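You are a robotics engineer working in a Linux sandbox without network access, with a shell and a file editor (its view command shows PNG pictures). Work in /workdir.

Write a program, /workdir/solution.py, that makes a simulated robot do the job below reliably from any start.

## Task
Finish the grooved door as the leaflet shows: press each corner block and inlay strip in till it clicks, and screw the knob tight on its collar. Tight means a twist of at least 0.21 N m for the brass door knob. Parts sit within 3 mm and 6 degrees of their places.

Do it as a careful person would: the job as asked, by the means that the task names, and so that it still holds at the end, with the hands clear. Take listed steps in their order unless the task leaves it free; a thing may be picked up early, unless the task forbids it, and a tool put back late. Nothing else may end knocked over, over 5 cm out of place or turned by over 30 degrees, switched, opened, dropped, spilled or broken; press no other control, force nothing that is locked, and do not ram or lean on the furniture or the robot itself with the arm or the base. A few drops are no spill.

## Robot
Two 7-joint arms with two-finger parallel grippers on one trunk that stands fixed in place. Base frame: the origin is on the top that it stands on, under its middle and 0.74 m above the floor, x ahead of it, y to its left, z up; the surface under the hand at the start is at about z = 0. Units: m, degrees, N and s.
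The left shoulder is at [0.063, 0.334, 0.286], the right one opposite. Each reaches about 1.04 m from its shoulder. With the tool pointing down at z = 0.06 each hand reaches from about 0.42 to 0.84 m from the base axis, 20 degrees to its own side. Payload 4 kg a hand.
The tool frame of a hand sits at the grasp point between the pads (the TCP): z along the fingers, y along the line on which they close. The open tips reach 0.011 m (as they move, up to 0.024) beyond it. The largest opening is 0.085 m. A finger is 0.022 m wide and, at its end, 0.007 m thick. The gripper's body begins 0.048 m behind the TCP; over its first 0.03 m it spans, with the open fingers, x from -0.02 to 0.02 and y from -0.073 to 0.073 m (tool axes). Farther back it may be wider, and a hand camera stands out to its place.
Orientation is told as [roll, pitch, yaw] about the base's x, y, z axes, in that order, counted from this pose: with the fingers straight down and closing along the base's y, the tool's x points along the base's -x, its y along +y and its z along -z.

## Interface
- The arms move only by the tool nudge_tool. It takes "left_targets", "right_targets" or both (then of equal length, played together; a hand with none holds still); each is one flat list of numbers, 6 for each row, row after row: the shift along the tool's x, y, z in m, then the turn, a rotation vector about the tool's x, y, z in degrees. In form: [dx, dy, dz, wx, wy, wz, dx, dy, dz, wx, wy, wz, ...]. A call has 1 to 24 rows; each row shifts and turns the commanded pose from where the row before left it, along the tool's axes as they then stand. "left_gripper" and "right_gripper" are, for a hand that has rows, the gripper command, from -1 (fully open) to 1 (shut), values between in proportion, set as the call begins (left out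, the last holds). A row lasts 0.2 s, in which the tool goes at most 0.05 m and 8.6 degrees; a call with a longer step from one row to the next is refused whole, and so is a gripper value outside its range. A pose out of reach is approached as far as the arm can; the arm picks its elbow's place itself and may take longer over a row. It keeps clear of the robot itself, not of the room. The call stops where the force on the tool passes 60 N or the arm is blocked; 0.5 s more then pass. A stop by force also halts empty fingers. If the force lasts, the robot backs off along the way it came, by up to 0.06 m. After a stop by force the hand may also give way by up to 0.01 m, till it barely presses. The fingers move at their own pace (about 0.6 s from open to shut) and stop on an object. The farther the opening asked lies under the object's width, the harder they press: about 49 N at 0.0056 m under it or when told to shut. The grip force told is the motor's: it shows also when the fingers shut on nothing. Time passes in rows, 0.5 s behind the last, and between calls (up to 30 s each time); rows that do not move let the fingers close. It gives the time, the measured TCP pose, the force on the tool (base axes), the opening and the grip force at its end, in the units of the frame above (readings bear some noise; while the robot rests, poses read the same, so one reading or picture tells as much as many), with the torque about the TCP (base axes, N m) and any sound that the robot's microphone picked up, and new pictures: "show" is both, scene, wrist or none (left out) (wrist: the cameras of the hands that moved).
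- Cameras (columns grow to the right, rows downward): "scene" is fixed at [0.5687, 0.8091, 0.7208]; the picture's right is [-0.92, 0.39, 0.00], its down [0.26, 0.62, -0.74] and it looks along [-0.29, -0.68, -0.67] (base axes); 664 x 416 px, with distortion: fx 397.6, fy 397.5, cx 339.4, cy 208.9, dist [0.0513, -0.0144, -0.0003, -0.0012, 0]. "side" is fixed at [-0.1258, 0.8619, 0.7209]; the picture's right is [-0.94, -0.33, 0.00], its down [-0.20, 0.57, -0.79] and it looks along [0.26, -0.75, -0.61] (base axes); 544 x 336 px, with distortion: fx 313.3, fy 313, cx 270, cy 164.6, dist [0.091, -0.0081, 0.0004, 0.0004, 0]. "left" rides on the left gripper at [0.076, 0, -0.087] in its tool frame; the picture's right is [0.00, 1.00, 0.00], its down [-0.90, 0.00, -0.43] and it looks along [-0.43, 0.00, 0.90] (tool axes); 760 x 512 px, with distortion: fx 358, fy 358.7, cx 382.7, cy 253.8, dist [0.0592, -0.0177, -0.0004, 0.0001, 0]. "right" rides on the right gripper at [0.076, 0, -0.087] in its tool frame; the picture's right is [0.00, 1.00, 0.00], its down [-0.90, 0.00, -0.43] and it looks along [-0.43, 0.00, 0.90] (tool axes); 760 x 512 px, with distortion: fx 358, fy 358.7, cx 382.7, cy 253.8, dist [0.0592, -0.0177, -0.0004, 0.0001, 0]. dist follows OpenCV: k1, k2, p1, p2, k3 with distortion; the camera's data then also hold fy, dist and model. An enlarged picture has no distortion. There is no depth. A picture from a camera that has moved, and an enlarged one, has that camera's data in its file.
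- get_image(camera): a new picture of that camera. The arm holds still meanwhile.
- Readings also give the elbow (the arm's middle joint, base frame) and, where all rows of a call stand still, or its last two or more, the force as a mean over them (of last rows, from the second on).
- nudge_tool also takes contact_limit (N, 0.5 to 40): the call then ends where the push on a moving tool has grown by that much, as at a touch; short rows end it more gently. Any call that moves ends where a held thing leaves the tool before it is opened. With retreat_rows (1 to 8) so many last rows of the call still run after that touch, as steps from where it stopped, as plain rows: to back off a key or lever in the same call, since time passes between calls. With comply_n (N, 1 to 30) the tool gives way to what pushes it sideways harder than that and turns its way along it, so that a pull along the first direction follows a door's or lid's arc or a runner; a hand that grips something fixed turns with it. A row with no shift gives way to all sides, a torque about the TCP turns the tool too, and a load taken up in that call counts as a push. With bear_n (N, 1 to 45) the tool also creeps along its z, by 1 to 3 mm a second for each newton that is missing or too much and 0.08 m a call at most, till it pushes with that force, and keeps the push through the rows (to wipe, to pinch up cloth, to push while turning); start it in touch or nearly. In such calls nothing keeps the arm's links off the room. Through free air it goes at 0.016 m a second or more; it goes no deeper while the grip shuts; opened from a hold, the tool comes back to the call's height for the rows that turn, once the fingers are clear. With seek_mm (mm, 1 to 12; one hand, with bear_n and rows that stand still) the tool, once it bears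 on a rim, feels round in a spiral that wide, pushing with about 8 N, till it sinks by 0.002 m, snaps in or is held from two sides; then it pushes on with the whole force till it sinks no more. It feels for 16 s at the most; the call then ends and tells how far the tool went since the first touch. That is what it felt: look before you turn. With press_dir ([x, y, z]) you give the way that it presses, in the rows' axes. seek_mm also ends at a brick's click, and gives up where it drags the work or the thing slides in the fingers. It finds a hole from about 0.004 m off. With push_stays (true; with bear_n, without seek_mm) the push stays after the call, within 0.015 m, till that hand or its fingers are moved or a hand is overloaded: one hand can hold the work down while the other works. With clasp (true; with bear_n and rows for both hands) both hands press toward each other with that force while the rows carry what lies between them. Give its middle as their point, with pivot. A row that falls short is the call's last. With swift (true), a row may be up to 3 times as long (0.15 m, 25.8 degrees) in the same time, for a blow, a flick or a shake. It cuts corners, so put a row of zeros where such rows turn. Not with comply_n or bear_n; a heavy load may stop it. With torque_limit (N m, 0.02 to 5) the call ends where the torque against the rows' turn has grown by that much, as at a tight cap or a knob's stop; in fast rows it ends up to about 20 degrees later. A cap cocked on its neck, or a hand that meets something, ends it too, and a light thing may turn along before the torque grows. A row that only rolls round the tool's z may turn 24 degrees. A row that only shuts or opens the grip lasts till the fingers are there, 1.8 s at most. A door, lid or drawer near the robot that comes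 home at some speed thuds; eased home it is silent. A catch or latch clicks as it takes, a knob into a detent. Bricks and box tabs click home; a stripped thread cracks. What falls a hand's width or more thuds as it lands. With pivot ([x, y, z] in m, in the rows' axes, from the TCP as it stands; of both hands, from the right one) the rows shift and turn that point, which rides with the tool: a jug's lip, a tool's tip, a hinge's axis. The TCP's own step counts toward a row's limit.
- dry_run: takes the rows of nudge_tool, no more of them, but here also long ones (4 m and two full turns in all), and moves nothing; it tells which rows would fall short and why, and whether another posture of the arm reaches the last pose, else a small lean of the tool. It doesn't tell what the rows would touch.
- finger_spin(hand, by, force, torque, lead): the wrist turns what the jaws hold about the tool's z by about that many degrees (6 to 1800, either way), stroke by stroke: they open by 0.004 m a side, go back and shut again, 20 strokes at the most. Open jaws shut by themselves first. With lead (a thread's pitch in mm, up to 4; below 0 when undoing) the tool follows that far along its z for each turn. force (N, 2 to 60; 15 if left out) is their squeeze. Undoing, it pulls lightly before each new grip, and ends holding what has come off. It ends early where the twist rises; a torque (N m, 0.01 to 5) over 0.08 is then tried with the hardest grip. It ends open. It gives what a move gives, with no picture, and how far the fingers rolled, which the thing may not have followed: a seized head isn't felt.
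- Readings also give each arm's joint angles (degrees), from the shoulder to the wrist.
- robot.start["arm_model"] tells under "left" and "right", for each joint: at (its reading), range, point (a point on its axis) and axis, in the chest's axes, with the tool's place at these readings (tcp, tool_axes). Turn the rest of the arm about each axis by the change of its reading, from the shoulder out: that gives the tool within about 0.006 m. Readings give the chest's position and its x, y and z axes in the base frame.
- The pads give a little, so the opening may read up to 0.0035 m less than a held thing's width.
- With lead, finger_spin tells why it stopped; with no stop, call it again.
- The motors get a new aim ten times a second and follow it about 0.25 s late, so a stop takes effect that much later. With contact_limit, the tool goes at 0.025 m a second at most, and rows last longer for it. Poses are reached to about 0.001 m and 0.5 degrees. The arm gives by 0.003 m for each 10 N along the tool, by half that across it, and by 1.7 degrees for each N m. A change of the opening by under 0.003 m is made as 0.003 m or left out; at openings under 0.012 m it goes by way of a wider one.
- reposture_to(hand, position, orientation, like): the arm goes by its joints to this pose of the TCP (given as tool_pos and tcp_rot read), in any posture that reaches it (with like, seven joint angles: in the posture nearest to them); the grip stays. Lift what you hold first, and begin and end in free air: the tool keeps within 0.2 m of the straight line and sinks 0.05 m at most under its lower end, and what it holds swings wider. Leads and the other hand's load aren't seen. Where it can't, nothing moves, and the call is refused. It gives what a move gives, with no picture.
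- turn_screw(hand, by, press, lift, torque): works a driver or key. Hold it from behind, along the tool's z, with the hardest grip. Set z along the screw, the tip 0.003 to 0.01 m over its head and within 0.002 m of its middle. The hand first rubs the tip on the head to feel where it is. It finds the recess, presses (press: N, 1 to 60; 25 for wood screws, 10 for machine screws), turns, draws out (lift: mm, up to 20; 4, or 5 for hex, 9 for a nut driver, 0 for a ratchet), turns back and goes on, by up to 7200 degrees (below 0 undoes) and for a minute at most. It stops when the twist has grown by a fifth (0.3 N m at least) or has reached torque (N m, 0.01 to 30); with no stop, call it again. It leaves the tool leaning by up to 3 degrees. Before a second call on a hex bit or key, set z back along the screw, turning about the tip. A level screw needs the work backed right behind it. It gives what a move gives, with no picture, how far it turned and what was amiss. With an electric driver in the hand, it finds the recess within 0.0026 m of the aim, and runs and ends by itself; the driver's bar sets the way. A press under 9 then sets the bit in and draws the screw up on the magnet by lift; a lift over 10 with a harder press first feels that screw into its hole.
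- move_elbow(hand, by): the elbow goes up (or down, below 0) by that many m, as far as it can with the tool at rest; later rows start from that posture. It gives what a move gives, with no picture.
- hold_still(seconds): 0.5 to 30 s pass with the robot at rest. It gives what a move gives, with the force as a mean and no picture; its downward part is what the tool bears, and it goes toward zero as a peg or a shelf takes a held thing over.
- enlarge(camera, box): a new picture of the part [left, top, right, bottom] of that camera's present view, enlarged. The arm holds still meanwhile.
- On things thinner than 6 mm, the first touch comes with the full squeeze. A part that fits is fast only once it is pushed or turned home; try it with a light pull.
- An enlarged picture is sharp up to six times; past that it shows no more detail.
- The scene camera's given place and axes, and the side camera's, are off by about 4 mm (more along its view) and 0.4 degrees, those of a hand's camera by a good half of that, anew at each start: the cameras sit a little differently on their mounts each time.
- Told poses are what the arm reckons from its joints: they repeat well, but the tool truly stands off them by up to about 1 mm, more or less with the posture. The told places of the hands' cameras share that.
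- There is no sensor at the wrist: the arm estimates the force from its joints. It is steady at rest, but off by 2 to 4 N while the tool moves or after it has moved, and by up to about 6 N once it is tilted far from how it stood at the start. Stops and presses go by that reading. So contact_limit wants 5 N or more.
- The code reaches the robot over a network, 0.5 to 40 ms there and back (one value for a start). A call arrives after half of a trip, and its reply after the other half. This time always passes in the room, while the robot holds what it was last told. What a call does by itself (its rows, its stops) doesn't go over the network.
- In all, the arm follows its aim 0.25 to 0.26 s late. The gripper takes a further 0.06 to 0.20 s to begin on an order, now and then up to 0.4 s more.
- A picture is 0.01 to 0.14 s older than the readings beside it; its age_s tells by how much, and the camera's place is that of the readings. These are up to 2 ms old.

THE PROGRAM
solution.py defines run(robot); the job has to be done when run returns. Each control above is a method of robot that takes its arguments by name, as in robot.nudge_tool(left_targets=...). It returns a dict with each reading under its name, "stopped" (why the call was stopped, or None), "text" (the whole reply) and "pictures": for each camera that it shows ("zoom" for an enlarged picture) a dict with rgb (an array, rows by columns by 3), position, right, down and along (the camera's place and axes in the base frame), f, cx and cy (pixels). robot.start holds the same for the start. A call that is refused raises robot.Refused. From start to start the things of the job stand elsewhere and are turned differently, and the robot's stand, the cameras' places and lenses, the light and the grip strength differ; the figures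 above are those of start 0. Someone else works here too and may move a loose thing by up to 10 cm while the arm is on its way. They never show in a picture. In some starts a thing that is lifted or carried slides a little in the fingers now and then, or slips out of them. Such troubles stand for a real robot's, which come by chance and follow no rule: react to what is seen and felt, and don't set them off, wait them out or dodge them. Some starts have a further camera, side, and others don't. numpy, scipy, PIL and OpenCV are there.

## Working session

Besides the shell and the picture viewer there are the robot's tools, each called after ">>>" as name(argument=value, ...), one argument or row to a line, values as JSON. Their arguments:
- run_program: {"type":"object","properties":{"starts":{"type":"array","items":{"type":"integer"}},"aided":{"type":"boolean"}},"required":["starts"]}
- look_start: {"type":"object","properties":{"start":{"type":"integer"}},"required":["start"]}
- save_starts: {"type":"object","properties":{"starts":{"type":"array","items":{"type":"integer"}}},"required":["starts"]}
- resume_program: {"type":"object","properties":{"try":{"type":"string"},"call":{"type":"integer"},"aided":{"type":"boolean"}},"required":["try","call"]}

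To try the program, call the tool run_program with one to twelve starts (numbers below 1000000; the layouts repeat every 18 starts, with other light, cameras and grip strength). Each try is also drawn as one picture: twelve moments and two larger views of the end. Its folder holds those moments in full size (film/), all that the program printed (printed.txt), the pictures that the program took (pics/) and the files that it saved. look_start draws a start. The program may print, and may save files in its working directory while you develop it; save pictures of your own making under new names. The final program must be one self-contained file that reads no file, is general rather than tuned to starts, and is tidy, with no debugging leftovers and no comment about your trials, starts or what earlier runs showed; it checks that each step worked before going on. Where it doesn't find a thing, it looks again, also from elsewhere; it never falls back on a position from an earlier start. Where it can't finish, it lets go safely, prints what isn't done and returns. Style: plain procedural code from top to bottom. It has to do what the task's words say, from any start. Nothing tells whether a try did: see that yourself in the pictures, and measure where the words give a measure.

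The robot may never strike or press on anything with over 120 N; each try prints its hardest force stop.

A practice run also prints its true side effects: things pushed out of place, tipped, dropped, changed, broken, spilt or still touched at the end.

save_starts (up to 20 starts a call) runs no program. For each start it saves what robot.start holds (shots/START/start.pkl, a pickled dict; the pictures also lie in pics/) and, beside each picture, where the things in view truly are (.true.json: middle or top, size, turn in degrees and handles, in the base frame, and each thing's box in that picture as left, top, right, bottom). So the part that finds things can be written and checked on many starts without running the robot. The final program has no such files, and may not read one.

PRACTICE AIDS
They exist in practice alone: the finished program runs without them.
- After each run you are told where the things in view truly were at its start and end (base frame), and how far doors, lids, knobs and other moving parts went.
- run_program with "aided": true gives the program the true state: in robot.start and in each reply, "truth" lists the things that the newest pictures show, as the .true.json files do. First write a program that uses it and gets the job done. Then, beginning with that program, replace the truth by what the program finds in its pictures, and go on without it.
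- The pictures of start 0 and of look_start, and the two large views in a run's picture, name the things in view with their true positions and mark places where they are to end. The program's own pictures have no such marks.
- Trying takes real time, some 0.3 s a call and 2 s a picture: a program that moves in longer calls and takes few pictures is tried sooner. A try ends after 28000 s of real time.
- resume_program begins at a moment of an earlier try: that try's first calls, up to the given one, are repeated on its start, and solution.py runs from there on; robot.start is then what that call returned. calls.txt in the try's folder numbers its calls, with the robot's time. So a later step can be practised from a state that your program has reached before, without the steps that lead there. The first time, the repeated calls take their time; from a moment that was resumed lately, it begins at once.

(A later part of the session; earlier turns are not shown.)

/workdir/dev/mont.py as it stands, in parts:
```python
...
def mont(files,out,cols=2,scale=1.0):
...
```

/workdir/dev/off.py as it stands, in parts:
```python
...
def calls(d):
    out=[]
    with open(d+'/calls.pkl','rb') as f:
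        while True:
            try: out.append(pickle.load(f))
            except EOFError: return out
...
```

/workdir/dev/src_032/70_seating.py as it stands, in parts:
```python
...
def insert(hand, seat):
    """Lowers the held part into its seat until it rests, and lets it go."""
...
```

```bash
cd /workdir; cat dev/src/60_grasping.py
```

```text
# ---------------------------------------------------------------- choosing a grip

# How low fingers may reach on a part, in its own frame, so that they stay above the door when it is seated.
LOWEST_TIP = {"block": TENON + 0.0015, "collar": 0.0012, "knob": 0.012, **{kind: TENON + 0.0015 for kind in STRIP_LENGTH}}
SYMMETRY = {"block": 90, "collar": 30, "knob": 30, **{kind: 180 for kind in STRIP_LENGTH}}
HOVER, SEAT_HOVER = 0.045, 0.075
MOST_SLANT = 56


def ways_to_hold(kind):
    """For each way: the pads' axes at the middle of the faces held, in the part's frame, and points on those faces."""
    if kind in STRIP_LENGTH:
        reach = STRIP_LENGTH[kind] / 2 - 0.012
        holds = [(shift(x, 0, z) @ turn(X, roll), width, 0.007, 0.004, least)
                 for x in np.linspace(-reach, reach, 1 + 2 * int(reach / 0.01))
                 for roll, z, width, least in ((0, 0.010, 0.012, 0.3), (90, 0.008, 0.016, 0.7))]
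        tilts = [side + tilt for side in (0, 180) for tilt in range(-45, 46, 15)]
    else:
        z, width, half_length, half_height, apart = {"block": (0.010, 0.024, 0.012, 0.004, 90),
                                                     "knob": (0.021, 0.030, 0.001, 0.005, 22.5),
                                                     "collar": (0.004, 0.034, 0.001, 0.004, 22.5)}[kind]
        holds = [(turn(Z, yaw) @ shift(0, 0, z), width, half_length, half_height, 0.15 if kind == "block" else 0.4)
                 for yaw in np.arange(0, 180, apart)]
        tilts = np.arange(-180, 180, 15)
    ways = []
    for (frame, width, half_length, half_height, least), tilt in product(holds, tilts):
        face = box(np.linspace(-half_length, half_length, 9), [0], np.linspace(-half_height, half_height, 9))
        ways.append(SimpleNamespace(frame=frame @ DOWN @ turn(Y, tilt), width=width,
                                    face=place(turn(Y, -tilt), face), least=least))
    return ways


def rests_for(kind, tool):
    """The ways in which a part can be laid down by a tool with that pose in the part's frame, the most upright first."""
    if kind in STRIP_LENGTH:
        rests = [turn(X, roll) for roll in (90, -90, 180, 0)]
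    else:
        rests = [np.eye(4)] + [turn(X, 90) @ turn(Z, yaw - heading(tool[:3, 1])) for yaw in (0, 180)] + [turn(X, 180)]
    rests = [shift(0, 0, -place(rest, SHAPES[kind].corners)[:, 2].min()) @ rest for rest in rests]
    slants = [lean(-(rest @ tool)[:3, 2]) for rest in rests]
    return [rest for rest, slant in zip(rests, slants) if slant <= max(MOST_SLANT, min(slants))]


def firmest_grip(kind, way, pose, solids, for_seat):
    """Shifts the pads on a part at a pose to where they hold most of it and keep off the solids; None if they cannot.

    The finger tips leave room for seating the part, or else for laying it down more upright.
    """
    shifts = box(np.arange(-0.009, 0.0091, 0.003), [0], np.arange(-0.01, 0.0071, 0.0005))
    on_pad = way.face - shifts[:, None]
    held = (np.clip((PAD_HALF_WIDTH - np.abs(on_pad[..., 0])) / 0.003, 0, 1)
            * np.clip(0.5 - on_pad[..., 2] / 0.001, 0, 1)).mean(1)
    cost = 2 * (1 - held) + 20 * np.abs(shifts[:, 0]) + 10 * np.abs(shifts[:, 2])
    shifts[:, 2] -= tip_depth(way.width)
    tips = place(way.frame, shifts[:, None] + [(x, 0, tip_depth(way.width)) for x in (-PAD_HALF_WIDTH, PAD_HALF_WIDTH)])
    usable = (held >= way.least) & (place(pose, tips)[..., 2].min(1) > 0.0012)
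    if for_seat:
        usable &= tips[..., 2].min(1) > LOWEST_TIP[kind] - 1e-6
    elif kind not in STRIP_LENGTH:
        usable &= place(rests_for(kind, way.frame)[0], tips)[..., 2].min(1) > 0.003
    shifts, cost = shifts[usable], cost[usable]

    def gaps(opening, back=0.0):
        points = place(pose @ way.frame, shifts[:, None] + finger_points(opening) - back * Z)
        return distance_to(solids, points).min(1, initial=1)

    cost = np.where(gaps(way.width) > 0.001, cost, np.inf)
    best = None
    for spare, penalty in ((0.007, 0), (0.0045, 0.3), (0.003, 0.7), (0.002, 1.2)):
        opening = way.width + 2 * spare
        if np.isfinite(cost).any() and (not best or cost.min() + penalty < best.cost):
            free = np.where(np.minimum(gaps(opening), gaps(opening, 0.01)) > 0.001, cost + penalty, np.inf)
            if free.min() < (best.cost if best else np.inf):
                best = SimpleNamespace(tool=way.frame @ shift(*shifts[free.argmin()]), opening=opening, cost=free.min())
    if best:
        fingers = place(pose @ best.tool, finger_points(best.opening))
        best.cost += sum(0.5 for leeway in (0.003, 0.006)
                         if distance_to(solids, fingers + lathe((0, leeway), sides=4)[:, None]).min() < 0)
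    return best


def shows_an_end(hand, load):
    """Whether the hand's camera sees an end of the strip that it holds."""
    lens, ends = lens_at(hand, np.eye(4)), spine_of(SimpleNamespace(kind=load.kind, pose=load.grip))[[0, -1]]
    return (in_picture(lens, project(lens, ends)[0], 20) & (ends[:, 0] > 0.025)).any()


def plan_seating(hand, load, seat):
    """The posture in which a hand best puts its load on the seat; None if it cannot, held as it is."""
    if lean(-load.grip[2, :3]) > 50 or (load.kind in STRIP_LENGTH and not shows_an_end(hand, load)):
        return None
    solids, choices = things_near((S.door @ seat)[:3, 3]), []
    for yaw in range(0, 360, SYMMETRY[load.kind]):
        goal = S.door @ seat @ turn(Z, yaw) @ inv(load.grip)
        if distance_to(solids, place(goal, finger_points(load.width + 0.006))).min() > -0.0015 and hand_fits(goal, solids):
            posture = best_posture(hand, [shift(0, 0, SEAT_HOVER) @ goal, goal])
            if posture:
                lens = lens_at(hand, posture.poses[0])
                door_seen = in_picture(lens, project(lens, place(S.door, DOOR.points))[0], 80).mean()
                posture.seat, posture.cost = seat @ turn(Z, yaw), posture.cost + max(0, 1 - door_seen / 0.25)
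                choices.append(posture)
    return cheapest(choices)


def plan_grasp(part, seat):
    """The best hand and grip for a part: one that can take it to its seat, or else one from which to grip it anew."""
    options = []
    for way in ways_to_hold(part.kind):
        slant, off_top, off_middle = lean(-(part.pose @ way.frame)[:3, 2]), lean(-way.frame[:3, 2]), abs(way.frame[0, 3])
        if slant < MOST_SLANT:
            if off_top < 50:
                options.append((slant / 40 + off_top / 40 + off_middle / 0.05, way, True))
            if part.kind in STRIP_LENGTH:
                options.append((5 + slant / 40 + max(0, 0.043 - off_middle) / 0.015 + off_middle / 0.2, way, False))
            else:
                lean_when_laid = lean(rests_for(part.kind, way.frame)[0][:3, 2])
                options.append((6 + slant / 60 + off_top / 200 + lean_when_laid / 22, way, False))
    solids, best = things_near(middle_of(part), part), None
    for base_cost, way, direct in sorted(options, key=lambda option: option[0]):
        if best and base_cost + 1.5 > best.cost:
            break
        grip = firmest_grip(part.kind, way, part.pose, solids, direct)
        for hand, flip in product(HANDS, (0, 180)) if grip else ():
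            tool = part.pose @ grip.tool @ turn(Z, flip)
            poses = [tool @ shift(0, 0, -HOVER), tool, shift(0, 0, HOVER) @ tool]
            posture = hand_fits(tool, solids) and best_posture(hand, poses)
            if posture:
                posture.load = SimpleNamespace(kind=part.kind, grip=inv(tool) @ part.pose, width=way.width)
                posture.opening = grip.opening
                posture.cost += (base_cost + grip.cost + reach_cost(hand, tool[:3, 3]) - 0.5
                                 + (part.failures - 1) * S.random.random())
                if direct and (not best or posture.cost < best.cost):
                    seating = plan_seating(hand, posture.load, seat)
                    posture.cost += 0.5 * seating.cost if seating else np.inf
                if posture.cost < (best.cost if best else np.inf):
                    best = posture
    return best


# ---------------------------------------------------------------- picking up, handing over and setting down

def feel_towards(hand, pose, stride=0.004, limit=8):
    """Moves slowly to a pose and stops at a touch; tells how far from it the tool ended."""
    nudge(hand, rows_through(hand, [pose], stride), contact_limit=limit)
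    check_load(hand)
    return norm(tool_pose(hand)[:3, 3] - pose[:3, 3])


def close_on(hand, load):
    """Shuts the fingers; if they do not find the width that they should, they open again."""
    before = opening_of(hand)
    set_opening(hand, 0)
    if not load.width - 0.0036 < opening_of(hand) < load.width + 0.002:
        set_opening(hand, before)
        raise Trouble("the fingers did not close properly on the %s" % load.kind)
    S.load[hand], load.mishaps = load, 0


def let_go(hand, spare=0.004):
    load, S.load[hand] = S.load[hand], None
    set_opening(hand, load.width + 2 * spare)


def pick_up(part, plan):
    """Grips a part that was just examined, and lifts it."""
    hand, load, shape = plan.hand, plan.load, SHAPES[part.kind]
    set_opening(hand, plan.opening)
    go_alone(plan)
    view, blockers = look(hand, corners_of(part)), moved(S.door, [DOOR_SLAB]) + board_solids()
    spread = [0.003, 0.003, 0.004, 4, 4, 3] if part.propped else [0.002, 0.002, 0.0005, 1, 1, 2]
    both = fit(shape, part.pose, [part.view, view], spread, [0.002, 0.001, 0.0005][not part.propped:], None, blockers)
    result = fit(shape, both.pose, [view], [0.002, 0.002, 1e-4, 0.2, 0.2, 2], [0.001, 0.0005, 0.00025], None, blockers)
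    if result.share < 0.3:
        raise Trouble("the %s is no longer where it was" % part.kind)
    part.pose = result.pose
    tool = part.pose @ inv(load.grip)
    move(hand, tool @ shift(0, 0, -0.026))
    move_exactly(hand, tool @ shift(0, 0, -0.022))
    if feel_towards(hand, tool) > 0.0025:
        raise Trouble("the fingers met something on the way to the %s" % part.kind)
    load.grip = inv(tool_pose(hand)) @ part.pose
    close_on(hand, load)
    S.loose = [other for other in S.loose if other is not part]
    move(hand, shift(0, 0, 0.012) @ tool_pose(hand), 0.004)
    move(hand, shift(0, 0, HOVER) @ tool_pose(hand))
    check_load(hand)


def see_load(hand, holder, view):
    """Measures in a view how a held part lies now; a part that slid has stayed flat between the pads."""
    load = S.load[holder]
    shape, tool = SHAPES[load.kind], tool_pose(holder)
    spread = [0.004, 0.001, 0.003, 1.5, 5, 1.5] if hand == holder else [0.005, 0.003, 0.004, 1.5, 5, 1.5]
    blurs = [0.002, 0.001, 0.0005, 0.00025, 0.00015]

    def slid(pose, *slides):
        about = tool @ shift(0, 0, 0.02)
        return [about @ shift(x, 0, z) @ turn(Y, angle) @ inv(about) @ pose for x, z, angle in product(*slides)]

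    result = fit(shape, tool @ load.grip, [view], spread, blurs, tool)
    if result.share < 0.6:
        guesses = slid(tool @ load.grip, (-0.008, 0, 0.008), (0, 0.004), (-12, 0, 12))
        result = best_fit(shape, guesses, [view], spread, blurs, tool)
    if load.kind in STRIP_LENGTH:
        result = best_fit(shape, slid(result.pose, (-0.002, 0, 0.002), [0], (-2, 0, 2)), [view],
                          [0.002, 0.001, 0.002, 1.5, 2, 1.5], blurs[2:], tool)
    if result.share < 0.4:
        raise Trouble("the %s was not made out in the hand" % load.kind)
    return result.pose


def measure_grip(hand):
    load = S.load[hand]
    view = look(hand, place(tool_pose(hand) @ load.grip, SHAPES[load.kind].corners))
    load.grip = inv(view.tool) @ see_load(hand, hand, view)
    return view


def plan_handover(giver, seat):
    """Postures in which the other hand can take a strip by the sides of its head, if possible ready for its seat."""
    taker, given, grips = OTHER[giver], S.load[giver], []
    for way, flip in product(ways_to_hold(given.kind), (0, 180)):
        off_top = lean(-way.frame[:3, 2])
        if off_top < 35 and abs(way.frame[0, 3] - inv(given.grip)[0, 3]) > 0.038:
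            grip = firmest_grip(given.kind, way, shift(0, 0, 1), [], True)
            load = SimpleNamespace(kind=given.kind, grip=inv(grip.tool @ turn(Z, flip)), width=way.width)
            hand_spheres = np.vstack([HAND_SPHERES, finger_spheres(0.024)])
            gap = (cdist(*(place(inv(each.grip), hand_spheres[:, :3]) for each in (given, load)))
                   - hand_spheres[:, 3] - hand_spheres[:, 3:]).min()
            if gap > 0.008 and shows_an_end(taker, load):
                load.cost = off_top / 20 + abs(way.frame[0, 3]) / 0.03 + 2 * max(0, 1 - gap / 0.025)
                grips.append(load)
    grips = sorted(grips, key=lambda load: load.cost)[:24]
    for load in grips:
        load.cost += 0 if plan_seating(taker, load, seat) else 10
    choices = []
    for load in sorted(grips, key=lambda load: load.cost)[:4]:
        into_strip = given.grip[2, :3] + load.grip[2, :3]
        level = turn(X, -90 - heading(into_strip[1:])) if norm(into_strip[1:]) > 0.3 else turn(X, 90)
        for _ in range(60):
            spot = S.random.uniform((0.18, -0.2, 0.1), (0.42, 0.2, 0.26))
            pose = shift(*spot) @ turn(Z, S.random.uniform(0, 360)) @ turn(X, S.random.normal(0, 12)) @ level
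            giving, taking = pose @ inv(given.grip), pose @ inv(load.grip)
            first = best_posture(giver, [giving, giving @ shift(0, 0, -0.08)],
                                 finger_spheres(given.width, given), TRAVEL_FLOOR)
            second = first and best_posture(taker, [taking @ shift(0, 0, -0.1), taking],
                                            finger_spheres(0.024), TRAVEL_FLOOR, first)
            if second and off_table(spot[None])[0] < -0.04:
                narrow = max(0, 1 - clearance(taker, second.joints, beside=first)[0] / 0.06)
                choices.append(SimpleNamespace(giving=first, taking=second, load=load,
                                               cost=load.cost + first.cost + second.cost + 5 * spot[2] + 2 * narrow))
        if len(choices) >= 6:
            break
    return cheapest(choices)


def hand_over(plan):
    """Passes a strip to the other hand."""
    giver, taker, load = plan.giving.hand, plan.taking.hand, plan.load
    set_opening(taker, load.width + 0.016)
    go_alone(plan.giving)
    travel(plan.taking)
    for back in (0.05, 0.022):
        move_exactly(taker, tool_pose(giver) @ S.load[giver].grip @ inv(load.grip) @ shift(0, 0, -back), 0.0015, 0.7)
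        S.load[giver].grip = inv(tool_pose(giver)) @ see_load(taker, giver, look(taker))
    strip = tool_pose(giver) @ S.load[giver].grip
    if feel_towards(taker, strip @ inv(load.grip)) > 0.0025:
        raise Trouble("the fingers met something on the way to the %s" % load.kind)
    load.grip = inv(tool_pose(taker)) @ strip
    close_on(taker, load)
    let_go(giver, 0.008)
    move(giver, tool_pose(giver) @ shift(0, 0, -0.08), 0.015)
    check_load(taker)


def overhang(load, rest):
    """How far the finger tips reach below a held part in a rest."""
    return max(0.0, -place(rest @ inv(load.grip), finger_points(load.width))[:, 2].min())


def plan_laying(hand, rest):
    """The posture in which a hand best lays its load on a free spot in a rest, with a view to the next grip; or None."""
    load, shape, cells, choices = S.load[hand], SHAPES[S.load[hand].kind], table_cells(), []
    solids = [planes for planes in things_near(S.door[:3, 3], reach=1.0) if planes is not TABLE_TOP]
    room = np.minimum(distance_to(solids, cells), -off_table(cells) - 0.02)
    cells = cells[np.argsort(norm(cells - tool_pose(hand)[:3, 3], axis=1) - 10 * np.minimum(room, 0.05))]
    for attempt in range(600):
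        axes = turn(Z, S.random.uniform(0, 360)) @ rest
        cell = cells[S.random.integers(min(len(cells), 30 + attempt))]
        pose = shift(*(cell - place(axes, shape.middle))[:2]) @ axes
        part = SimpleNamespace(kind=load.kind, pose=pose, failures=1)
        tool = shift(0, 0, overhang(load, rest)) @ pose @ inv(load.grip)
        if distance_to(solids, np.vstack([place(tool, finger_points(load.width + 0.012)), spine_of(part)])).min() < 0.012:
            continue
        poses = [shift(0, 0, HOVER) @ tool, tool, tool @ shift(0, 0, -HOVER)]
        posture = hand_fits(tool, solids) and best_posture(hand, poses)
        if posture:
            next_grasp = plan_grasp(part, SEATS[S.done][1])
            posture.cost += reach_cost(hand, cell) + (2 * next_grasp.cost if next_grasp else 100)
            choices.append(posture)
        if len(choices) == 20:
            break
    return cheapest(choices)


def set_down(hand):
    """Lays the held part on a free spot, as nearly upright as the grip allows."""
    load = S.load[hand]
    rests = sorted(rests_for(load.kind, inv(load.grip)), key=lambda rest: max(overhang(load, rest), 0.004))
    plan = next(filter(None, (plan_laying(hand, rest) for rest in rests)), None)
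    if not plan:
        raise Trouble("no free spot for the %s" % load.kind)
    go_alone(plan)
    move(hand, shift(0, 0, 0.012) @ plan.poses[1])
    feel_towards(hand, plan.poses[1], 0.002, 6)
    part = SimpleNamespace(kind=load.kind, pose=tool_pose(hand) @ load.grip, merit=1.0, failures=0)
    part.seen, part.yaw = middle_of(part), heading(part.pose[:3, 0] if abs(part.pose[2, 0]) < 0.7 else part.pose[:3, 1])
    S.loose.append(part)
    let_go(hand, 0.006)
    move(hand, plan.poses[2])


def tips_at(point, yaw, tilt):
    """The tool pose in which the lowest edge of the shut fingers is at a point."""
    axes = turn(Z, yaw) @ turn(Y, tilt) @ DOWN
    points = place(axes, finger_points(0))
    return shift(*(point - points[points[:, 2] < points[:, 2].min() + 1e-4].mean(0))) @ axes


def plan_drag(part, change, obstacles):
    """The posture in which shut fingers best press on a part and slide it by a level change; None if they cannot."""
    section = place(part.pose, SHAPES[part.kind].corners * [part.kind not in STRIP_LENGTH, 1, 1])
    top, up = section[section[:, 2] > section[:, 2].max() - 0.001].mean(0), shift(0, 0, HOVER)
    for along in np.unique(np.array([0, 0.2, 0.4]) * STRIP_LENGTH.get(part.kind, 0)):
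        choices = []
        for side, yaw, tilt in product({along, -along}, part.yaw + np.arange(0, 360, 45), (0, 20, -20, 40, -40)):
            start = tips_at(top + side * part.pose[:3, 0], yaw, tilt)
            end = shift(*change) @ start
            track = place(start, finger_points(0)) + np.linspace(0, 1, 10)[:, None, None] * change
            if distance_to(obstacles, track).min() > 0.002 and hand_fits(start, obstacles) and hand_fits(end, obstacles):
                choices += [best_posture(hand, [up @ start, start, end, up @ end]) for hand in HANDS]
        if cheapest(choices):
            return cheapest(choices)


def drag(part, seat):
    """Slides a part that cannot be gripped where it lies to where it can, or at least to a more open place."""
    obstacles = [planes for planes in things_near(middle_of(part), part, 0.3) if planes is not TABLE_TOP]
    spine, pose, changes, best = spine_of(part), part.pose, [], None
    room = min(distance_to(obstacles, spine).min(), SHAPES[part.kind].corners[:, 1].max() + 0.004) - 0.001
    for distance, way in product((0.02, 0.04, 0.07, 0.1), place(turn(Z, part.yaw), lathe((0, 1), sides=12))):
        track = spine + np.linspace(0, distance, 20)[:, None, None] * way
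        if distance_to(obstacles, track).min() > room and off_table(track[-1]).max() < max(-0.02, off_table(spine).max()):
            openness = np.minimum(distance_to(obstacles, track[-1] + 0.01 * Z), 0.08).mean()
            changes.append((openness - 0.3 * distance + 0.003 * part.failures * S.random.random(), distance * way))
    for _, change in sorted(changes, key=lambda each: -each[0])[:16]:
        plan = plan_drag(part, change, obstacles)
        part.pose = shift(*change) @ pose
        helps = plan and plan_grasp(part, seat)
        part.pose, best = pose, plan if helps else best or plan
        if helps:
            break
    if not best:
        raise Trouble("the %s can be neither gripped nor slid" % part.kind)
    hand, (_, start, end, _) = best.hand, best.poses
    go_alone(best)
    set_opening(hand, 0)
    if feel_towards(hand, shift(0, 0, -0.004) @ start, 0.004, 5) < 0.007:
        nudge(hand, [np.zeros(6)] * 3, bear_n=6, press_dir=down_for(hand))
        nudge(hand, rows_through(hand, [end @ inv(start) @ tool_pose(hand)], 0.002), bear_n=6, press_dir=down_for(hand))
        part.pose = shift(*(tool_pose(hand) - start)[:2, 3]) @ pose
        part.seen = middle_of(part)
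    rise(hand, HOVER)
```

```bash
cd /workdir; cat > dev/drops.py <<'E'
import pickle,glob,sys,numpy as np,re
rows=[]
for d in sorted(sum((glob.glob('runs/%s_start*'%r) for r in sys.argv[1:]),[])):
    try: f=open(d+'/calls.pkl','rb')
    except: continue
    C=[]
    while True:
        try: C.append(pickle.load(f))
        except Exception: break
    for i,(n,k,o) in enumerate(C):
        s=o.get('stopped')
        if s and ('left the' in str(s) or 'held' in str(s)):
            h='left' if ('left_targets' in k or k.get('hand')=='left') else 'right'
            p=np.array(o[h+'_tool_pos']); p0=np.array(C[i-1][2][h+'_tool_pos']); w=C[i-1][2][h+'_grip_width']
            # next pick-up
            q=None
            for n2,k2,o2 in C[i+1:]:
                for g in ('left','right'):
                    if k2.get(g+'_gripper',0)>=0.99 and o2[g+'_grip_width']>0.005: q=np.array(o2[g+'_tool_pos']); t2=o2['t']; break
                if q is not None: break
            dist=np.linalg.norm((q-p)[:2]) if q is not None else np.nan
            print(d[5:],n[:6],'t%.0f dt%.1f'%(o['t'],o['t']-C[i-1][2]['t']),'w%.0f'%(w*1e3),'from',p0.round(2),'at',p.round(2),'went %.2f'%dist,'lost %.0f s'%(t2-o['t']) if q is not None else '')
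            rows.append((p[2],dist,w))
R=np.array(rows); print(len(R))
for lo,hi in ((0,.09),(.09,.13),(.13,.18),(.18,1)):
    m=(R[:,0]>=lo)&(R[:,0]<hi)
    if m.any(): print(lo,hi,m.sum(),np.nanpercentile(R[m,1],[50,75,90,100]).round(2))
E
python3 dev/drops.py 027 028 030 031 033
```

```text
027_start200 nudge_ t288 dt14.8 w12 from [0.4  0.11 0.05] at [0.4  0.11 0.04] went 0.34 lost 24 s
027_start200 nudge_ t558 dt0.4 w11 from [0.33 0.16 0.06] at [0.33 0.16 0.06] went 0.42 lost 24 s
027_start200 nudge_ t604 dt6.9 w33 from [ 0.33 -0.01  0.04] at [ 0.33 -0.01  0.04] went nan 
027_start200 nudge_ t629 dt11.4 w32 from [ 0.33 -0.01  0.04] at [ 0.33 -0.01  0.04] went nan Traceback (most recent call last):
  File "/workdir/dev/drops.py", line 14, in <module>
    p=np.array(o[h+'_tool_pos']); p0=np.array(C[i-1][2][h+'_tool_pos']); w=C[i-1][2][h+'_grip_width']
                                              ~~~~~~~~~^^^^^^^^^^^^^^^
KeyError: 'right_tool_pos'
```

```bash
cd /workdir; python3 - <<'E'
import pickle,glob,collections
c=collections.Counter()
for d in glob.glob('runs/03[013]_start*'):
    f=open(d+'/calls.pkl','rb')
    while True:
        try: n,k,o=pickle.load(f)
        except Exception: break
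        if o.get('stopped'): c[(n,str(o['stopped'])[:110])]+=1
import re
c2=collections.Counter()
for (n,s),v in c.items(): c2[(n,re.sub(r'[\d.]+','N',s))]+=v
for x in c2.most_common(12): print(x)
E
```

```text
(('nudge_tool', 'stopped in row N (right hand): the force on the tool changed by as much as was asked; the commanded pose now l'), 163)
(('nudge_tool', 'stopped in row N (left hand): the force on the tool changed by as much as was asked; the commanded pose now li'), 97)
(('nudge_tool', 'stopped in row N (right hand): the torque grew by the amount asked; the commanded pose is now the measured one'), 19)
(('nudge_tool', 'stopped in row N (right hand): the held thing left the tool; the commanded pose is now the measured one'), 16)
(('nudge_tool', 'stopped in row N (right hand): the force on the tool changed by as much as was asked; the commanded pose now '), 12)
(('nudge_tool', 'stopped in row N (right hand): it sank and bears again, or is held from two sides; the commanded pose is now t'), 11)
(('nudge_tool', 'stopped in row N (right hand): the torque grew by the amount asked; the commanded pose is now the measured on'), 8)
(('nudge_tool', 'stopped in row N (left hand): the held thing left the tool; the commanded pose is now the measured one'), 7)
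(('nudge_tool', 'stopped in row N (left hand): the torque grew by the amount asked; the commanded pose is now the measured one'), 4)
(('nudge_tool', 'stopped in row N (left hand): it sank and bears again, or is held from two sides; the commanded pose is now th'), 2)
(('nudge_tool', 'stopped in row N (left hand): the force on the tool changed by as much as was asked; the commanded pose now l'), 2)
(('reposture_to', 'stopped (right hand): the held thing left the tool; the commanded pose is now the measured one'), 1)
```

```bash
cd /workdir; python3 - <<'E'
s=open('dev/drops.py').read()
s=s.replace("if s and ('left the' in str(s) or 'held' in str(s)):","if s and 'thing left the' in str(s):")
s=s.replace("h='left' if ('left_targets' in k or k.get('hand')=='left') else 'right'","h='left' if '(left hand)' in s else 'right'")
s=s.replace("    for i,(n,k,o) in enumerate(C):","    C=[c for c in C if 'right_tool_pos' in c[2] and 'left_tool_pos' in c[2]]\n    for i,(n,k,o) in enumerate(C):")
open('dev/drops.py','w').write(s)
E
python3 dev/drops.py 027 028 030 031 033
```

```text
027_start200 nudge_ t558 dt0.4 w11 from [0.33 0.16 0.06] at [0.33 0.16 0.06] went 0.42 lost 24 s
027_start201 nudge_ t192 dt1.1 w24 from [0.35 0.12 0.12] at [0.35 0.12 0.07] went 0.54 lost 24 s
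027_start201 nudge_ t589 dt3.4 w12 from [ 0.35 -0.03  0.14] at [ 0.28 -0.01  0.12] went 0.05 lost 23 s
027_start201 nudge_ t659 dt1.5 w28 from [ 0.34 -0.09  0.21] at [ 0.34 -0.09  0.21] went nan 
027_start205 nudge_ t119 dt1.2 w24 from [ 0.07 -0.59  0.03] at [ 0.07 -0.59  0.05] went 0.02 lost 21 s
027_start208 nudge_ t397 dt1.8 w12 from [0.21 0.16 0.22] at [0.34 0.27 0.13] went 0.09 lost 27 s
027_start93 nudge_ t163 dt1.0 w24 from [ 0.29 -0.42  0.05] at [ 0.29 -0.42  0.09] went 0.02 lost 21 s
027_start93 nudge_ t245 dt0.9 w23 from [ 0.21 -0.12  0.05] at [ 0.21 -0.12  0.05] went 0.39 lost 29 s
027_start93 nudge_ t384 dt2.1 w24 from [ 0.34 -0.51  0.09] at [ 0.45 -0.31  0.12] went 0.05 lost 19 s
027_start93 nudge_ t721 dt2.2 w12 from [0.23 0.06 0.14] at [0.17 0.13 0.13] went 0.04 lost 27 s
028_start213 nudge_ t174 dt4.1 w24 from [ 0.2  -0.29  0.09] at [0.41 0.08 0.24] went 0.05 lost 83 s
028_start213 nudge_ t304 dt7.7 w24 from [ 0.53 -0.22  0.09] at [ 0.52 -0.25  0.07] went 0.05 lost 28 s
028_start213 nudge_ t381 dt8.9 w24 from [ 0.25 -0.3   0.09] at [ 0.15 -0.16  0.07] went 0.03 lost 29 s
028_start216 nudge_ t76 dt1.7 w38 from [ 0.42 -0.14  0.03] at [ 0.42 -0.14  0.04] went 0.04 lost 14 s
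028_start216 nudge_ t234 dt1.9 w24 from [ 0.4  -0.14  0.09] at [0.41 0.05 0.13] went 0.09 lost 34 s
028_start219 nudge_ t246 dt1.2 w24 from [ 0.34 -0.46  0.04] at [ 0.34 -0.46  0.09] went 0.00 lost 23 s
028_start219 nudge_ t249 dt1.1 w0 from [ 0.34 -0.46  0.09] at [ 0.35 -0.45  0.1 ] went 0.02 lost 21 s
028_start219 nudge_ t275 dt2.3 w24 from [ 0.34 -0.46  0.09] at [ 0.4  -0.22  0.12] went 0.03 lost 37 s
028_start219 nudge_ t397 dt1.0 w0 from [0.44 0.29 0.09] at [0.44 0.29 0.09] went 0.04 lost 25 s
028_start221 nudge_ t175 dt1.9 w24 from [ 0.32 -0.23  0.09] at [ 0.43 -0.03  0.16] went 0.24 lost 282 s
030_start240 nudge_ t134 dt1.5 w24 from [ 0.11 -0.08  0.09] at [ 0.2  -0.06  0.11] went 0.05 lost 29 s
030_start240 nudge_ t481 dt1.1 w16 from [ 0.17 -0.17  0.04] at [ 0.17 -0.17  0.08] went 0.05 lost 124 s
030_start242 nudge_ t223 dt1.4 w24 from [ 0.37 -0.42  0.03] at [ 0.37 -0.42  0.04] went 0.00 lost 25 s
030_start242 nudge_ t251 dt1.2 w24 from [ 0.37 -0.42  0.04] at [ 0.37 -0.42  0.09] went 0.12 lost 70 s
030_start242 nudge_ t679 dt1.6 w16 from [ 0.38 -0.36  0.08] at [ 0.41 -0.2   0.13] went 0.05 lost 19 s
031_start249 nudge_ t230 dt4.2 w24 from [ 0.37 -0.36  0.09] at [0.35 0.12 0.11] went 0.06 lost 36 s
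031_start249 nudge_ t666 dt1.8 w34 from [ 0.59 -0.17  0.08] at [ 0.44 -0.1   0.12] went 0.05 lost 18 s
031_start250 nudge_ t279 dt2.6 w12 from [0.34 0.35 0.1 ] at [0.39 0.2  0.12] went 0.11 lost 29 s
031_start250 nudge_ t718 dt1.7 w30 from [ 0.56 -0.26  0.1 ] at [ 0.45 -0.21  0.14] went 0.09 lost 55 s
031_start251 nudge_ t470 dt0.9 w12 from [0.36 0.45 0.05] at [0.36 0.45 0.1 ] went 0.00 lost 27 s
031_start252 repost t192 dt2.9 w24 from [ 0.36 -0.26  0.14] at [0.36 0.08 0.12] went 0.04 lost 30 s
031_start252 nudge_ t277 dt2.4 w24 from [ 0.42 -0.16  0.09] at [0.35 0.12 0.12] went 0.01 lost 30 s
031_start252 nudge_ t516 dt1.1 w12 from [0.3  0.26 0.05] at [0.3  0.26 0.1 ] went 0.00 lost 39 s
031_start254 nudge_ t135 dt2.0 w24 from [ 0.31 -0.27  0.09] at [ 0.33 -0.17  0.1 ] went 0.06 lost 23 s
031_start254 nudge_ t162 dt1.6 w24 from [ 0.32 -0.23  0.1 ] at [ 0.28 -0.08  0.13] went 0.03 lost 44 s
031_start254 nudge_ t366 dt0.8 w12 from [0.4  0.12 0.06] at [0.4  0.12 0.06] went 0.07 lost 29 s
031_start254 nudge_ t838 dt1.3 w29 from [ 0.29 -0.37  0.05] at [ 0.29 -0.37  0.1 ] went 0.08 lost 26 s
031_start254 nudge_ t841 dt1.1 w0 from [ 0.29 -0.37  0.1 ] at [ 0.29 -0.36  0.12] went 0.09 lost 23 s
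033_start258 nudge_ t118 dt1.2 w24 from [ 0.11 -0.08  0.05] at [ 0.11 -0.08  0.09] went 0.06 lost 117 s
033_start258 nudge_ t249 dt10.3 w24 from [ 0.17 -0.08  0.08] at [ 0.22 -0.04  0.1 ] went 0.10 lost 31 s
033_start258 nudge_ t467 dt2.8 w24 from [ 0.6  -0.2   0.09] at [ 0.41 -0.02  0.11] went 0.04 lost 21 s
033_start261 nudge_ t208 dt1.7 w24 from [ 0.46 -0.25  0.09] at [ 0.51 -0.07  0.12] went 0.05 lost 21 s
033_start261 nudge_ t321 dt1.1 w24 from [ 0.44 -0.29  0.04] at [ 0.44 -0.29  0.09] went 0.02 lost 23 s
033_start261 nudge_ t753 dt2.6 w34 from [ 0.14 -0.04  0.08] at [ 0.33 -0.01  0.12] went 0.00 lost 21 s
44
0 0.09 13 [0.05 0.12 0.41 0.54]
0.09 0.13 26 [0.05 0.06 0.09 0.11]
0.13 0.18 3 [0.09 0.17 0.21 0.24]
0.18 1 2 [0.05 0.05 0.05 0.05]
```

```bash
cd /workdir; cat dev/src/70_seating.py; cat runs/032_start263/printed.txt runs/032_start261/printed.txt; ls runs/032_start263/film; grep -h TROUBLE runs/03[013]_start*/log.txt | sed 's/^[^X]*X //' | sort | uniq -c | sort -rn
```

```text
# ---------------------------------------------------------------- putting parts in their seats

# How far above its seat a part first meets the door, its neighbours or the stud, and how far above it it comes to rest.
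MEETS = {"block": TENON, "collar": STUD_TOP - DOOR_TOP, "knob": 0.010, **{kind: 0.010 for kind in STRIP_LENGTH}}
RESTS_AT = {"block": 0.0012, "collar": 0.0, "knob": 0.0064, **{kind: 0.0018 for kind in STRIP_LENGTH}}


def see_door(view, held=()):
    """The door's pose as a close view of it and its blocks shows it; the pose known so far if the view shows too little."""
    heads = [place(seat, SHAPES[kind].pieces[0]) for kind, seat in SEATS[:S.done] if kind == "block"]
    others = solids_of(part for part in seated_parts() if part.kind != "block")
    result = fit(make_shape(*heads, lines=DOOR_LINES, spacing=0.003, most=30), S.door, [view],
                 [0.003, 0.003, 0.002, 0.4, 0.4, 0.7], [0.002, 0.001, 0.0005, 0.00025], None, others + list(held))
    if result.share < 0.5 or result.count < 20:
        return S.door
    S.door = shift(*result.pose[:2, 3]) @ turn(Z, heading(result.pose[:3, 0]))
    return result.pose


def aim(hand, seat):
    """Measures the held part and the door with the same camera; gives the tool pose in which the part would be seated."""
    load = S.load[hand]
    view = measure_grip(hand)
    if view.focal[0] > 1.1 * S.lens[hand].focal[0]:
        view = look(hand)
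    return see_door(view, moved(view.tool @ load.grip, SHAPES[load.kind].solids)) @ seat @ inv(load.grip)


def missed_seat(kind, seat):
    """Notes that a part is not in its seat and that the place needs a new look; gives the trouble to raise."""
    S.placed, S.lost_at = False, (S.door @ seat)[:3, 3]
    return Trouble("the %s is not in its seat" % kind)


def line_up(hand, seat):
    """Brings the held part to just above its seat; gives the tool pose in which it would be seated."""
    above, goal = shift(0, 0, MEETS[S.load[hand].kind] + 0.004), aim(hand, seat)
    move(hand, shift(0, 0, 0.02) @ above @ goal)
    if feel_towards(hand, above @ goal, 0.005, 10) < 0.004:
        for share in (1.0, 0.5, 0.5):
            move_exactly(hand, above @ goal, 0.0004, 0.25)
            change = step_between(goal, aim(hand, seat))
            goal = goal @ twist(share * change)
            if norm(change[:3]) < 0.0008 and norm(change[3:]) < 1.5:
                break
        if norm(change[:3]) < 0.004 and norm(change[3:]) < 3:
            move_exactly(hand, above @ goal, 0.0004, 0.25)
            return goal
    raise missed_seat(S.load[hand].kind, seat)


def insert(hand, seat):
    """Lowers the held part into its seat until it rests, and lets it go."""
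    kind = S.load[hand].kind

    def is_in():
        return S.snaps or tool_pose(hand)[2, 3] - goal[2, 3] < RESTS_AT[kind] + 0.0018

    for _ in range(2):
        goal = line_up(hand, seat)
        feel_towards(hand, shift(0, 0, RESTS_AT[kind] - 0.003) @ goal, 0.002, 12)
        if not is_in():
            nudge(hand, [np.zeros(6)] * 3, bear_n=10, seek_mm=3, press_dir=down_for(hand))
            check_load(hand)
        if is_in():
            let_go(hand)
            rise(hand, 0.03)
            return
        rise(hand, MEETS[kind] + 0.03)
    raise missed_seat(kind, seat)


def see_on_stud(hand, kind, seat):
    """Where the collar or the knob sits on the stud, and how high above its seat."""
    shape = SHAPES[kind]
    door = see_door(look(hand), moved(S.door @ seat, shape.solids))
    guesses = [door @ seat @ shift(0, 0, height) for height in np.linspace(0, RESTS_AT[kind], 3)]
    result = best_fit(shape, guesses, [look(hand, place(guesses[1], shape.corners))], [0.0007, 0.0007, 0.003, 1, 1, 0],
                      [0.001, 0.0005, 0.00025], door, moved(door, [DOOR_SLAB]))
    if result.share < 0.45:
        raise missed_seat(kind, seat)
    return result.pose[:3, 3], step_between(door @ seat, result.pose)[2]


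def check_collar(seat):
    post = plan_look((S.door @ seat)[:3, 3], 0.19, np.arange(0, 360, 45))
    if not post:
        raise Trouble("no camera can get a view of the stud")
    if see_on_stud(take_view(post), "collar", seat)[1] > 0.004:
        raise missed_seat("collar", seat)


def plan_press(point):
    """A posture for pressing down on a point with the tips of shut fingers."""
    choices = []
    for tilt in (0, 15, -15, 30, -30):
        for hand, yaw in product(HANDS, range(0, 360, 30)):
            tool = tips_at(point, heading(-tool_pose(hand)[:3, 0]) + yaw, tilt)
            posture = best_posture(hand, [shift(0, 0, 0.025) @ tool, tool])
            if posture:
                posture.cost += abs(tilt) / 15 + reach_cost(hand, point) + is_parked(hand)
                choices.append(posture)
        if choices and cheapest(choices).cost < 2:
            break
    if not choices:
        raise Trouble("no way to press on the seat")
    return cheapest(choices)


def press(point):
    """Feels for a part's top at a point and presses there, harder and harder, until it clicks.

    Tells how far above the point the finger tips ended.
    """
    plan = plan_press(point)
    hand, flush = plan.hand, plan.poses[1]
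    go_alone(plan)
    set_opening(hand, 0)
    feel_towards(hand, shift(0, 0, -0.0035) @ flush)
    if -0.002 < tool_pose(hand)[2, 3] - flush[2, 3] < 0.004:
        for force in (25, 35, 45):
            if not S.snaps:
                nudge(hand, [np.zeros(6)] * 5, bear_n=force, press_dir=down_for(hand))
        if not S.snaps:
            nudge(hand, [np.r_[down_for(hand), 0, 0, 0] * 0.001] * 4)
    height = tool_pose(hand)[2, 3] - flush[2, 3]
    rise(hand, 0.05)
    return height


def press_home(kind, seat):
    """Presses a part that lies in its seat until it clicks and sits flush."""
    reach, heights = 0.35 * STRIP_LENGTH.get(kind, 0), []
    for along in (0, reach, -reach):
        heights.append(press(place(S.door @ seat, [along, 0, HEAD_TOP])))
        if S.snaps and abs(heights[-1]) < 0.0015:
            return
        if not S.snaps and not -0.002 < heights[-1] < 0.004:
            break
    if not S.snaps and np.abs(heights).max() > 0.0006:
        raise missed_seat(kind, seat)


Mishap: the brass strip is not in its seat.
The door is finished.
Mishap: the right hand was stopped on its way.
Mishap: the right hand was stopped on its way.
Mishap: the brass strip is not in its seat.
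The door is finished.
00_0s.png
01_35s.png
02_88s.png
03_129s.png
04_179s.png
05_252s.png
06_314s.png
07_435s.png
08_597s.png
09_737s.png
10_863s.png
11_976s.png
     16 move_through TROUBLE the right hand was stopped on its way
      7 move_through TROUBLE the left hand was stopped on its way
      4 close_on TROUBLE the fingers did not close properly on the block
      3 pick_up TROUBLE the block is no longer where it was
      2 close_on TROUBLE the fingers did not close properly on the long strip
      1 take_posture TROUBLE the right hand was stopped on its way
      1 plan_route TROUBLE no clear way for the right arm
      1 pick_up TROUBLE the short strip is no longer where it was
      1 pick_up TROUBLE the collar is no longer where it was
      1 missed_seat TROUBLE the long strip is not in its seat
```

```bash
cd /workdir; for s in 263 261 266; do echo $s; grep -n hold_still runs/032_start$s/calls.txt | tr '\n' ';'; echo; done; awk '$2>640 && $2<800' runs/032_start263/calls.txt | awk '{printf "%s:%s:%s ", $1,$2,substr($4,1,3)}'
```

```text
263
453:453 619.7 s hold_still;
261
43:43 75.8 s hold_still;457:457 601.2 s hold_still;462:462 608.0 s hold_still;
266
87:87 134.0 s hold_still;107:107 165.3 s hold_still;243:243 355.8 s hold_still;419:419 618.5 s hold_still;424:424 625.3 s hold_still;
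462:640.2:nud 463:641.6:nud 464:641.6:get 465:643.6:nud 466:643.7:get 467:647.9:nud 468:647.9:enl 469:649.5:nud 470:652.5:nud 471:652.5:enl 472:653.3:nud 473:654.0:nud 474:654.8:nud 475:656.5:nud 476:657.7:nud 477:658.4:nud 478:659.8:nud 479:660.7:nud 480:660.7:get 481:664.2:nud 482:664.2:get 483:665.3:nud 484:666.9:nud 485:667.6:nud 486:668.3:nud 487:669.1:nud 488:669.8:nud 489:669.9:get 490:670.8:nud 491:671.5:nud 492:672.3:nud 493:673.0:nud 494:675.1:nud 495:676.7:nud 496:677.6:nud 497:678.5:nud 498:679.4:nud 499:681.8:nud 500:683.3:nud 501:684.7:nud 502:685.4:nud 503:688.4:nud 504:689.9:nud 505:690.0:enl 506:691.4:nud 507:695.5:nud 508:695.6:enl 509:696.4:nud 510:697.1:nud 511:698.9:nud 512:700.5:nud 513:701.2:nud 514:702.4:nud 515:703.3:nud 516:703.4:enl 517:705.5:nud 518:705.5:enl 519:705.6:get 520:706.8:nud 521:708.1:nud 522:708.9:nud 523:709.6:nud 524:710.4:nud 525:711.1:nud 526:711.1:enl 527:711.2:get 528:714.5:nud 529:715.8:nud 530:716.8:nud 531:718.7:nud 532:719.9:nud 533:719.9:get 534:720.0:enl 535:723.2:nud 536:723.2:enl 537:733.3:nud 538:737.5:nud 539:737.5:enl 540:738.4:nud 541:739.1:nud 542:739.8:nud 543:740.6:nud 544:742.3:nud 545:743.5:nud 546:744.2:nud 547:745.5:nud 548:746.5:nud 549:746.5:enl 550:749.7:nud 551:749.7:enl 552:749.8:get 553:750.8:nud 554:752.4:nud 555:753.1:nud 556:753.2:enl 557:753.3:get 558:754.1:nud 559:754.8:nud 560:755.6:nud 561:756.3:nud 562:758.1:nud 563:759.4:nud 564:760.4:nud 565:761.6:nud 566:762.5:nud 567:762.6:get 568:762.7:enl 569:763.7:nud 570:764.4:nud 571:765.2:nud 572:765.9:nud 573:768.2:nud 574:768.9:nud 575:769.7:nud 576:770.4:nud 577:771.1:nud 578:771.9:nud 579:772.6:nud 580:773.4:nud 581:774.1:nud 582:774.9:nud 583:775.6:nud 584:776.3:nud 585:777.1:nud 586:778.8:nud 587:779.6:nud 588:781.2:nud 589:782.0:nud 590:787.3:nud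 591:788.2:nud 592:793.6:nud 593:794.3:nud 594:795.1:nud 595:796.0:nud 596:796.7:nud 
```

```bash
cd /workdir; awk '$2>570 && $2<642' runs/032_start263/calls.txt | awk '{printf "%s:%s:%s ", $1,$2,substr($4,1,3)}'; echo; cat > dev/picsat.py <<'E'
import sys,glob,os
sys.path.insert(0,'/workdir/dev'); from mont import mont
d,a,b=sys.argv[1],int(sys.argv[2]),int(sys.argv[3])
calls=[l.split() for l in open(d+'/calls.txt')]
pc=[c for c in calls if c[3] in('enlarge','get_image')]
pics=sorted([f for f in glob.glob(d+'/pics/*.png') if not os.path.basename(f).startswith('000')],key=lambda f:int(os.path.basename(f).split('_')[0]))
print(len(pc),len(pics))
off=len(pics)-len(pc)
sel=[(c,pics[i+off]) for i,c in enumerate(pc) if a<=int(c[0])<=b]
print([(c[0],c[1],os.path.basename(f)) for c,f in sel])
mont([f for c,f in sel][:12],'/tmp/m.png',4,0.5)
E
python3 dev/picsat.py runs/032_start263 415 482
```

```text
427:570.6:nud 428:571.4:nud 429:572.1:nud 430:572.8:nud 431:572.9:get 432:573.8:nud 433:574.5:nud 434:575.3:nud 435:576.0:nud 436:578.2:nud 437:594.9:nud 438:596.1:nud 439:596.1:get 440:597.0:nud 441:598.4:nud 442:599.1:nud 443:599.9:nud 444:600.6:nud 445:601.3:nud 446:601.4:get 447:602.3:nud 448:603.1:nud 449:603.8:nud 450:606.1:nud 451:617.0:nud 452:618.1:nud 453:619.7:hol 454:619.7:get 455:628.3:rep 456:631.0:rep 457:632.2:rep 458:633.3:nud 459:635.0:nud 460:636.0:nud 461:636.9:nud 462:640.2:nud 463:641.6:nud 464:641.6:get 
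117 117
[('421', '566.5', '465_right.png'), ('426', '569.7', '470_right.png'), ('431', '572.9', '475_right.png'), ('439', '596.1', '483_right.png'), ('446', '601.4', '491_right.png'), ('454', '619.7', '499_right.png'), ('464', '641.6', '510_right.png'), ('466', '643.7', '512_right.png'), ('468', '647.9', '514_zoom.png'), ('471', '652.5', '517_zoom.png'), ('480', '660.7', '526_right.png'), ('482', '664.2', '528_right.png')]
```

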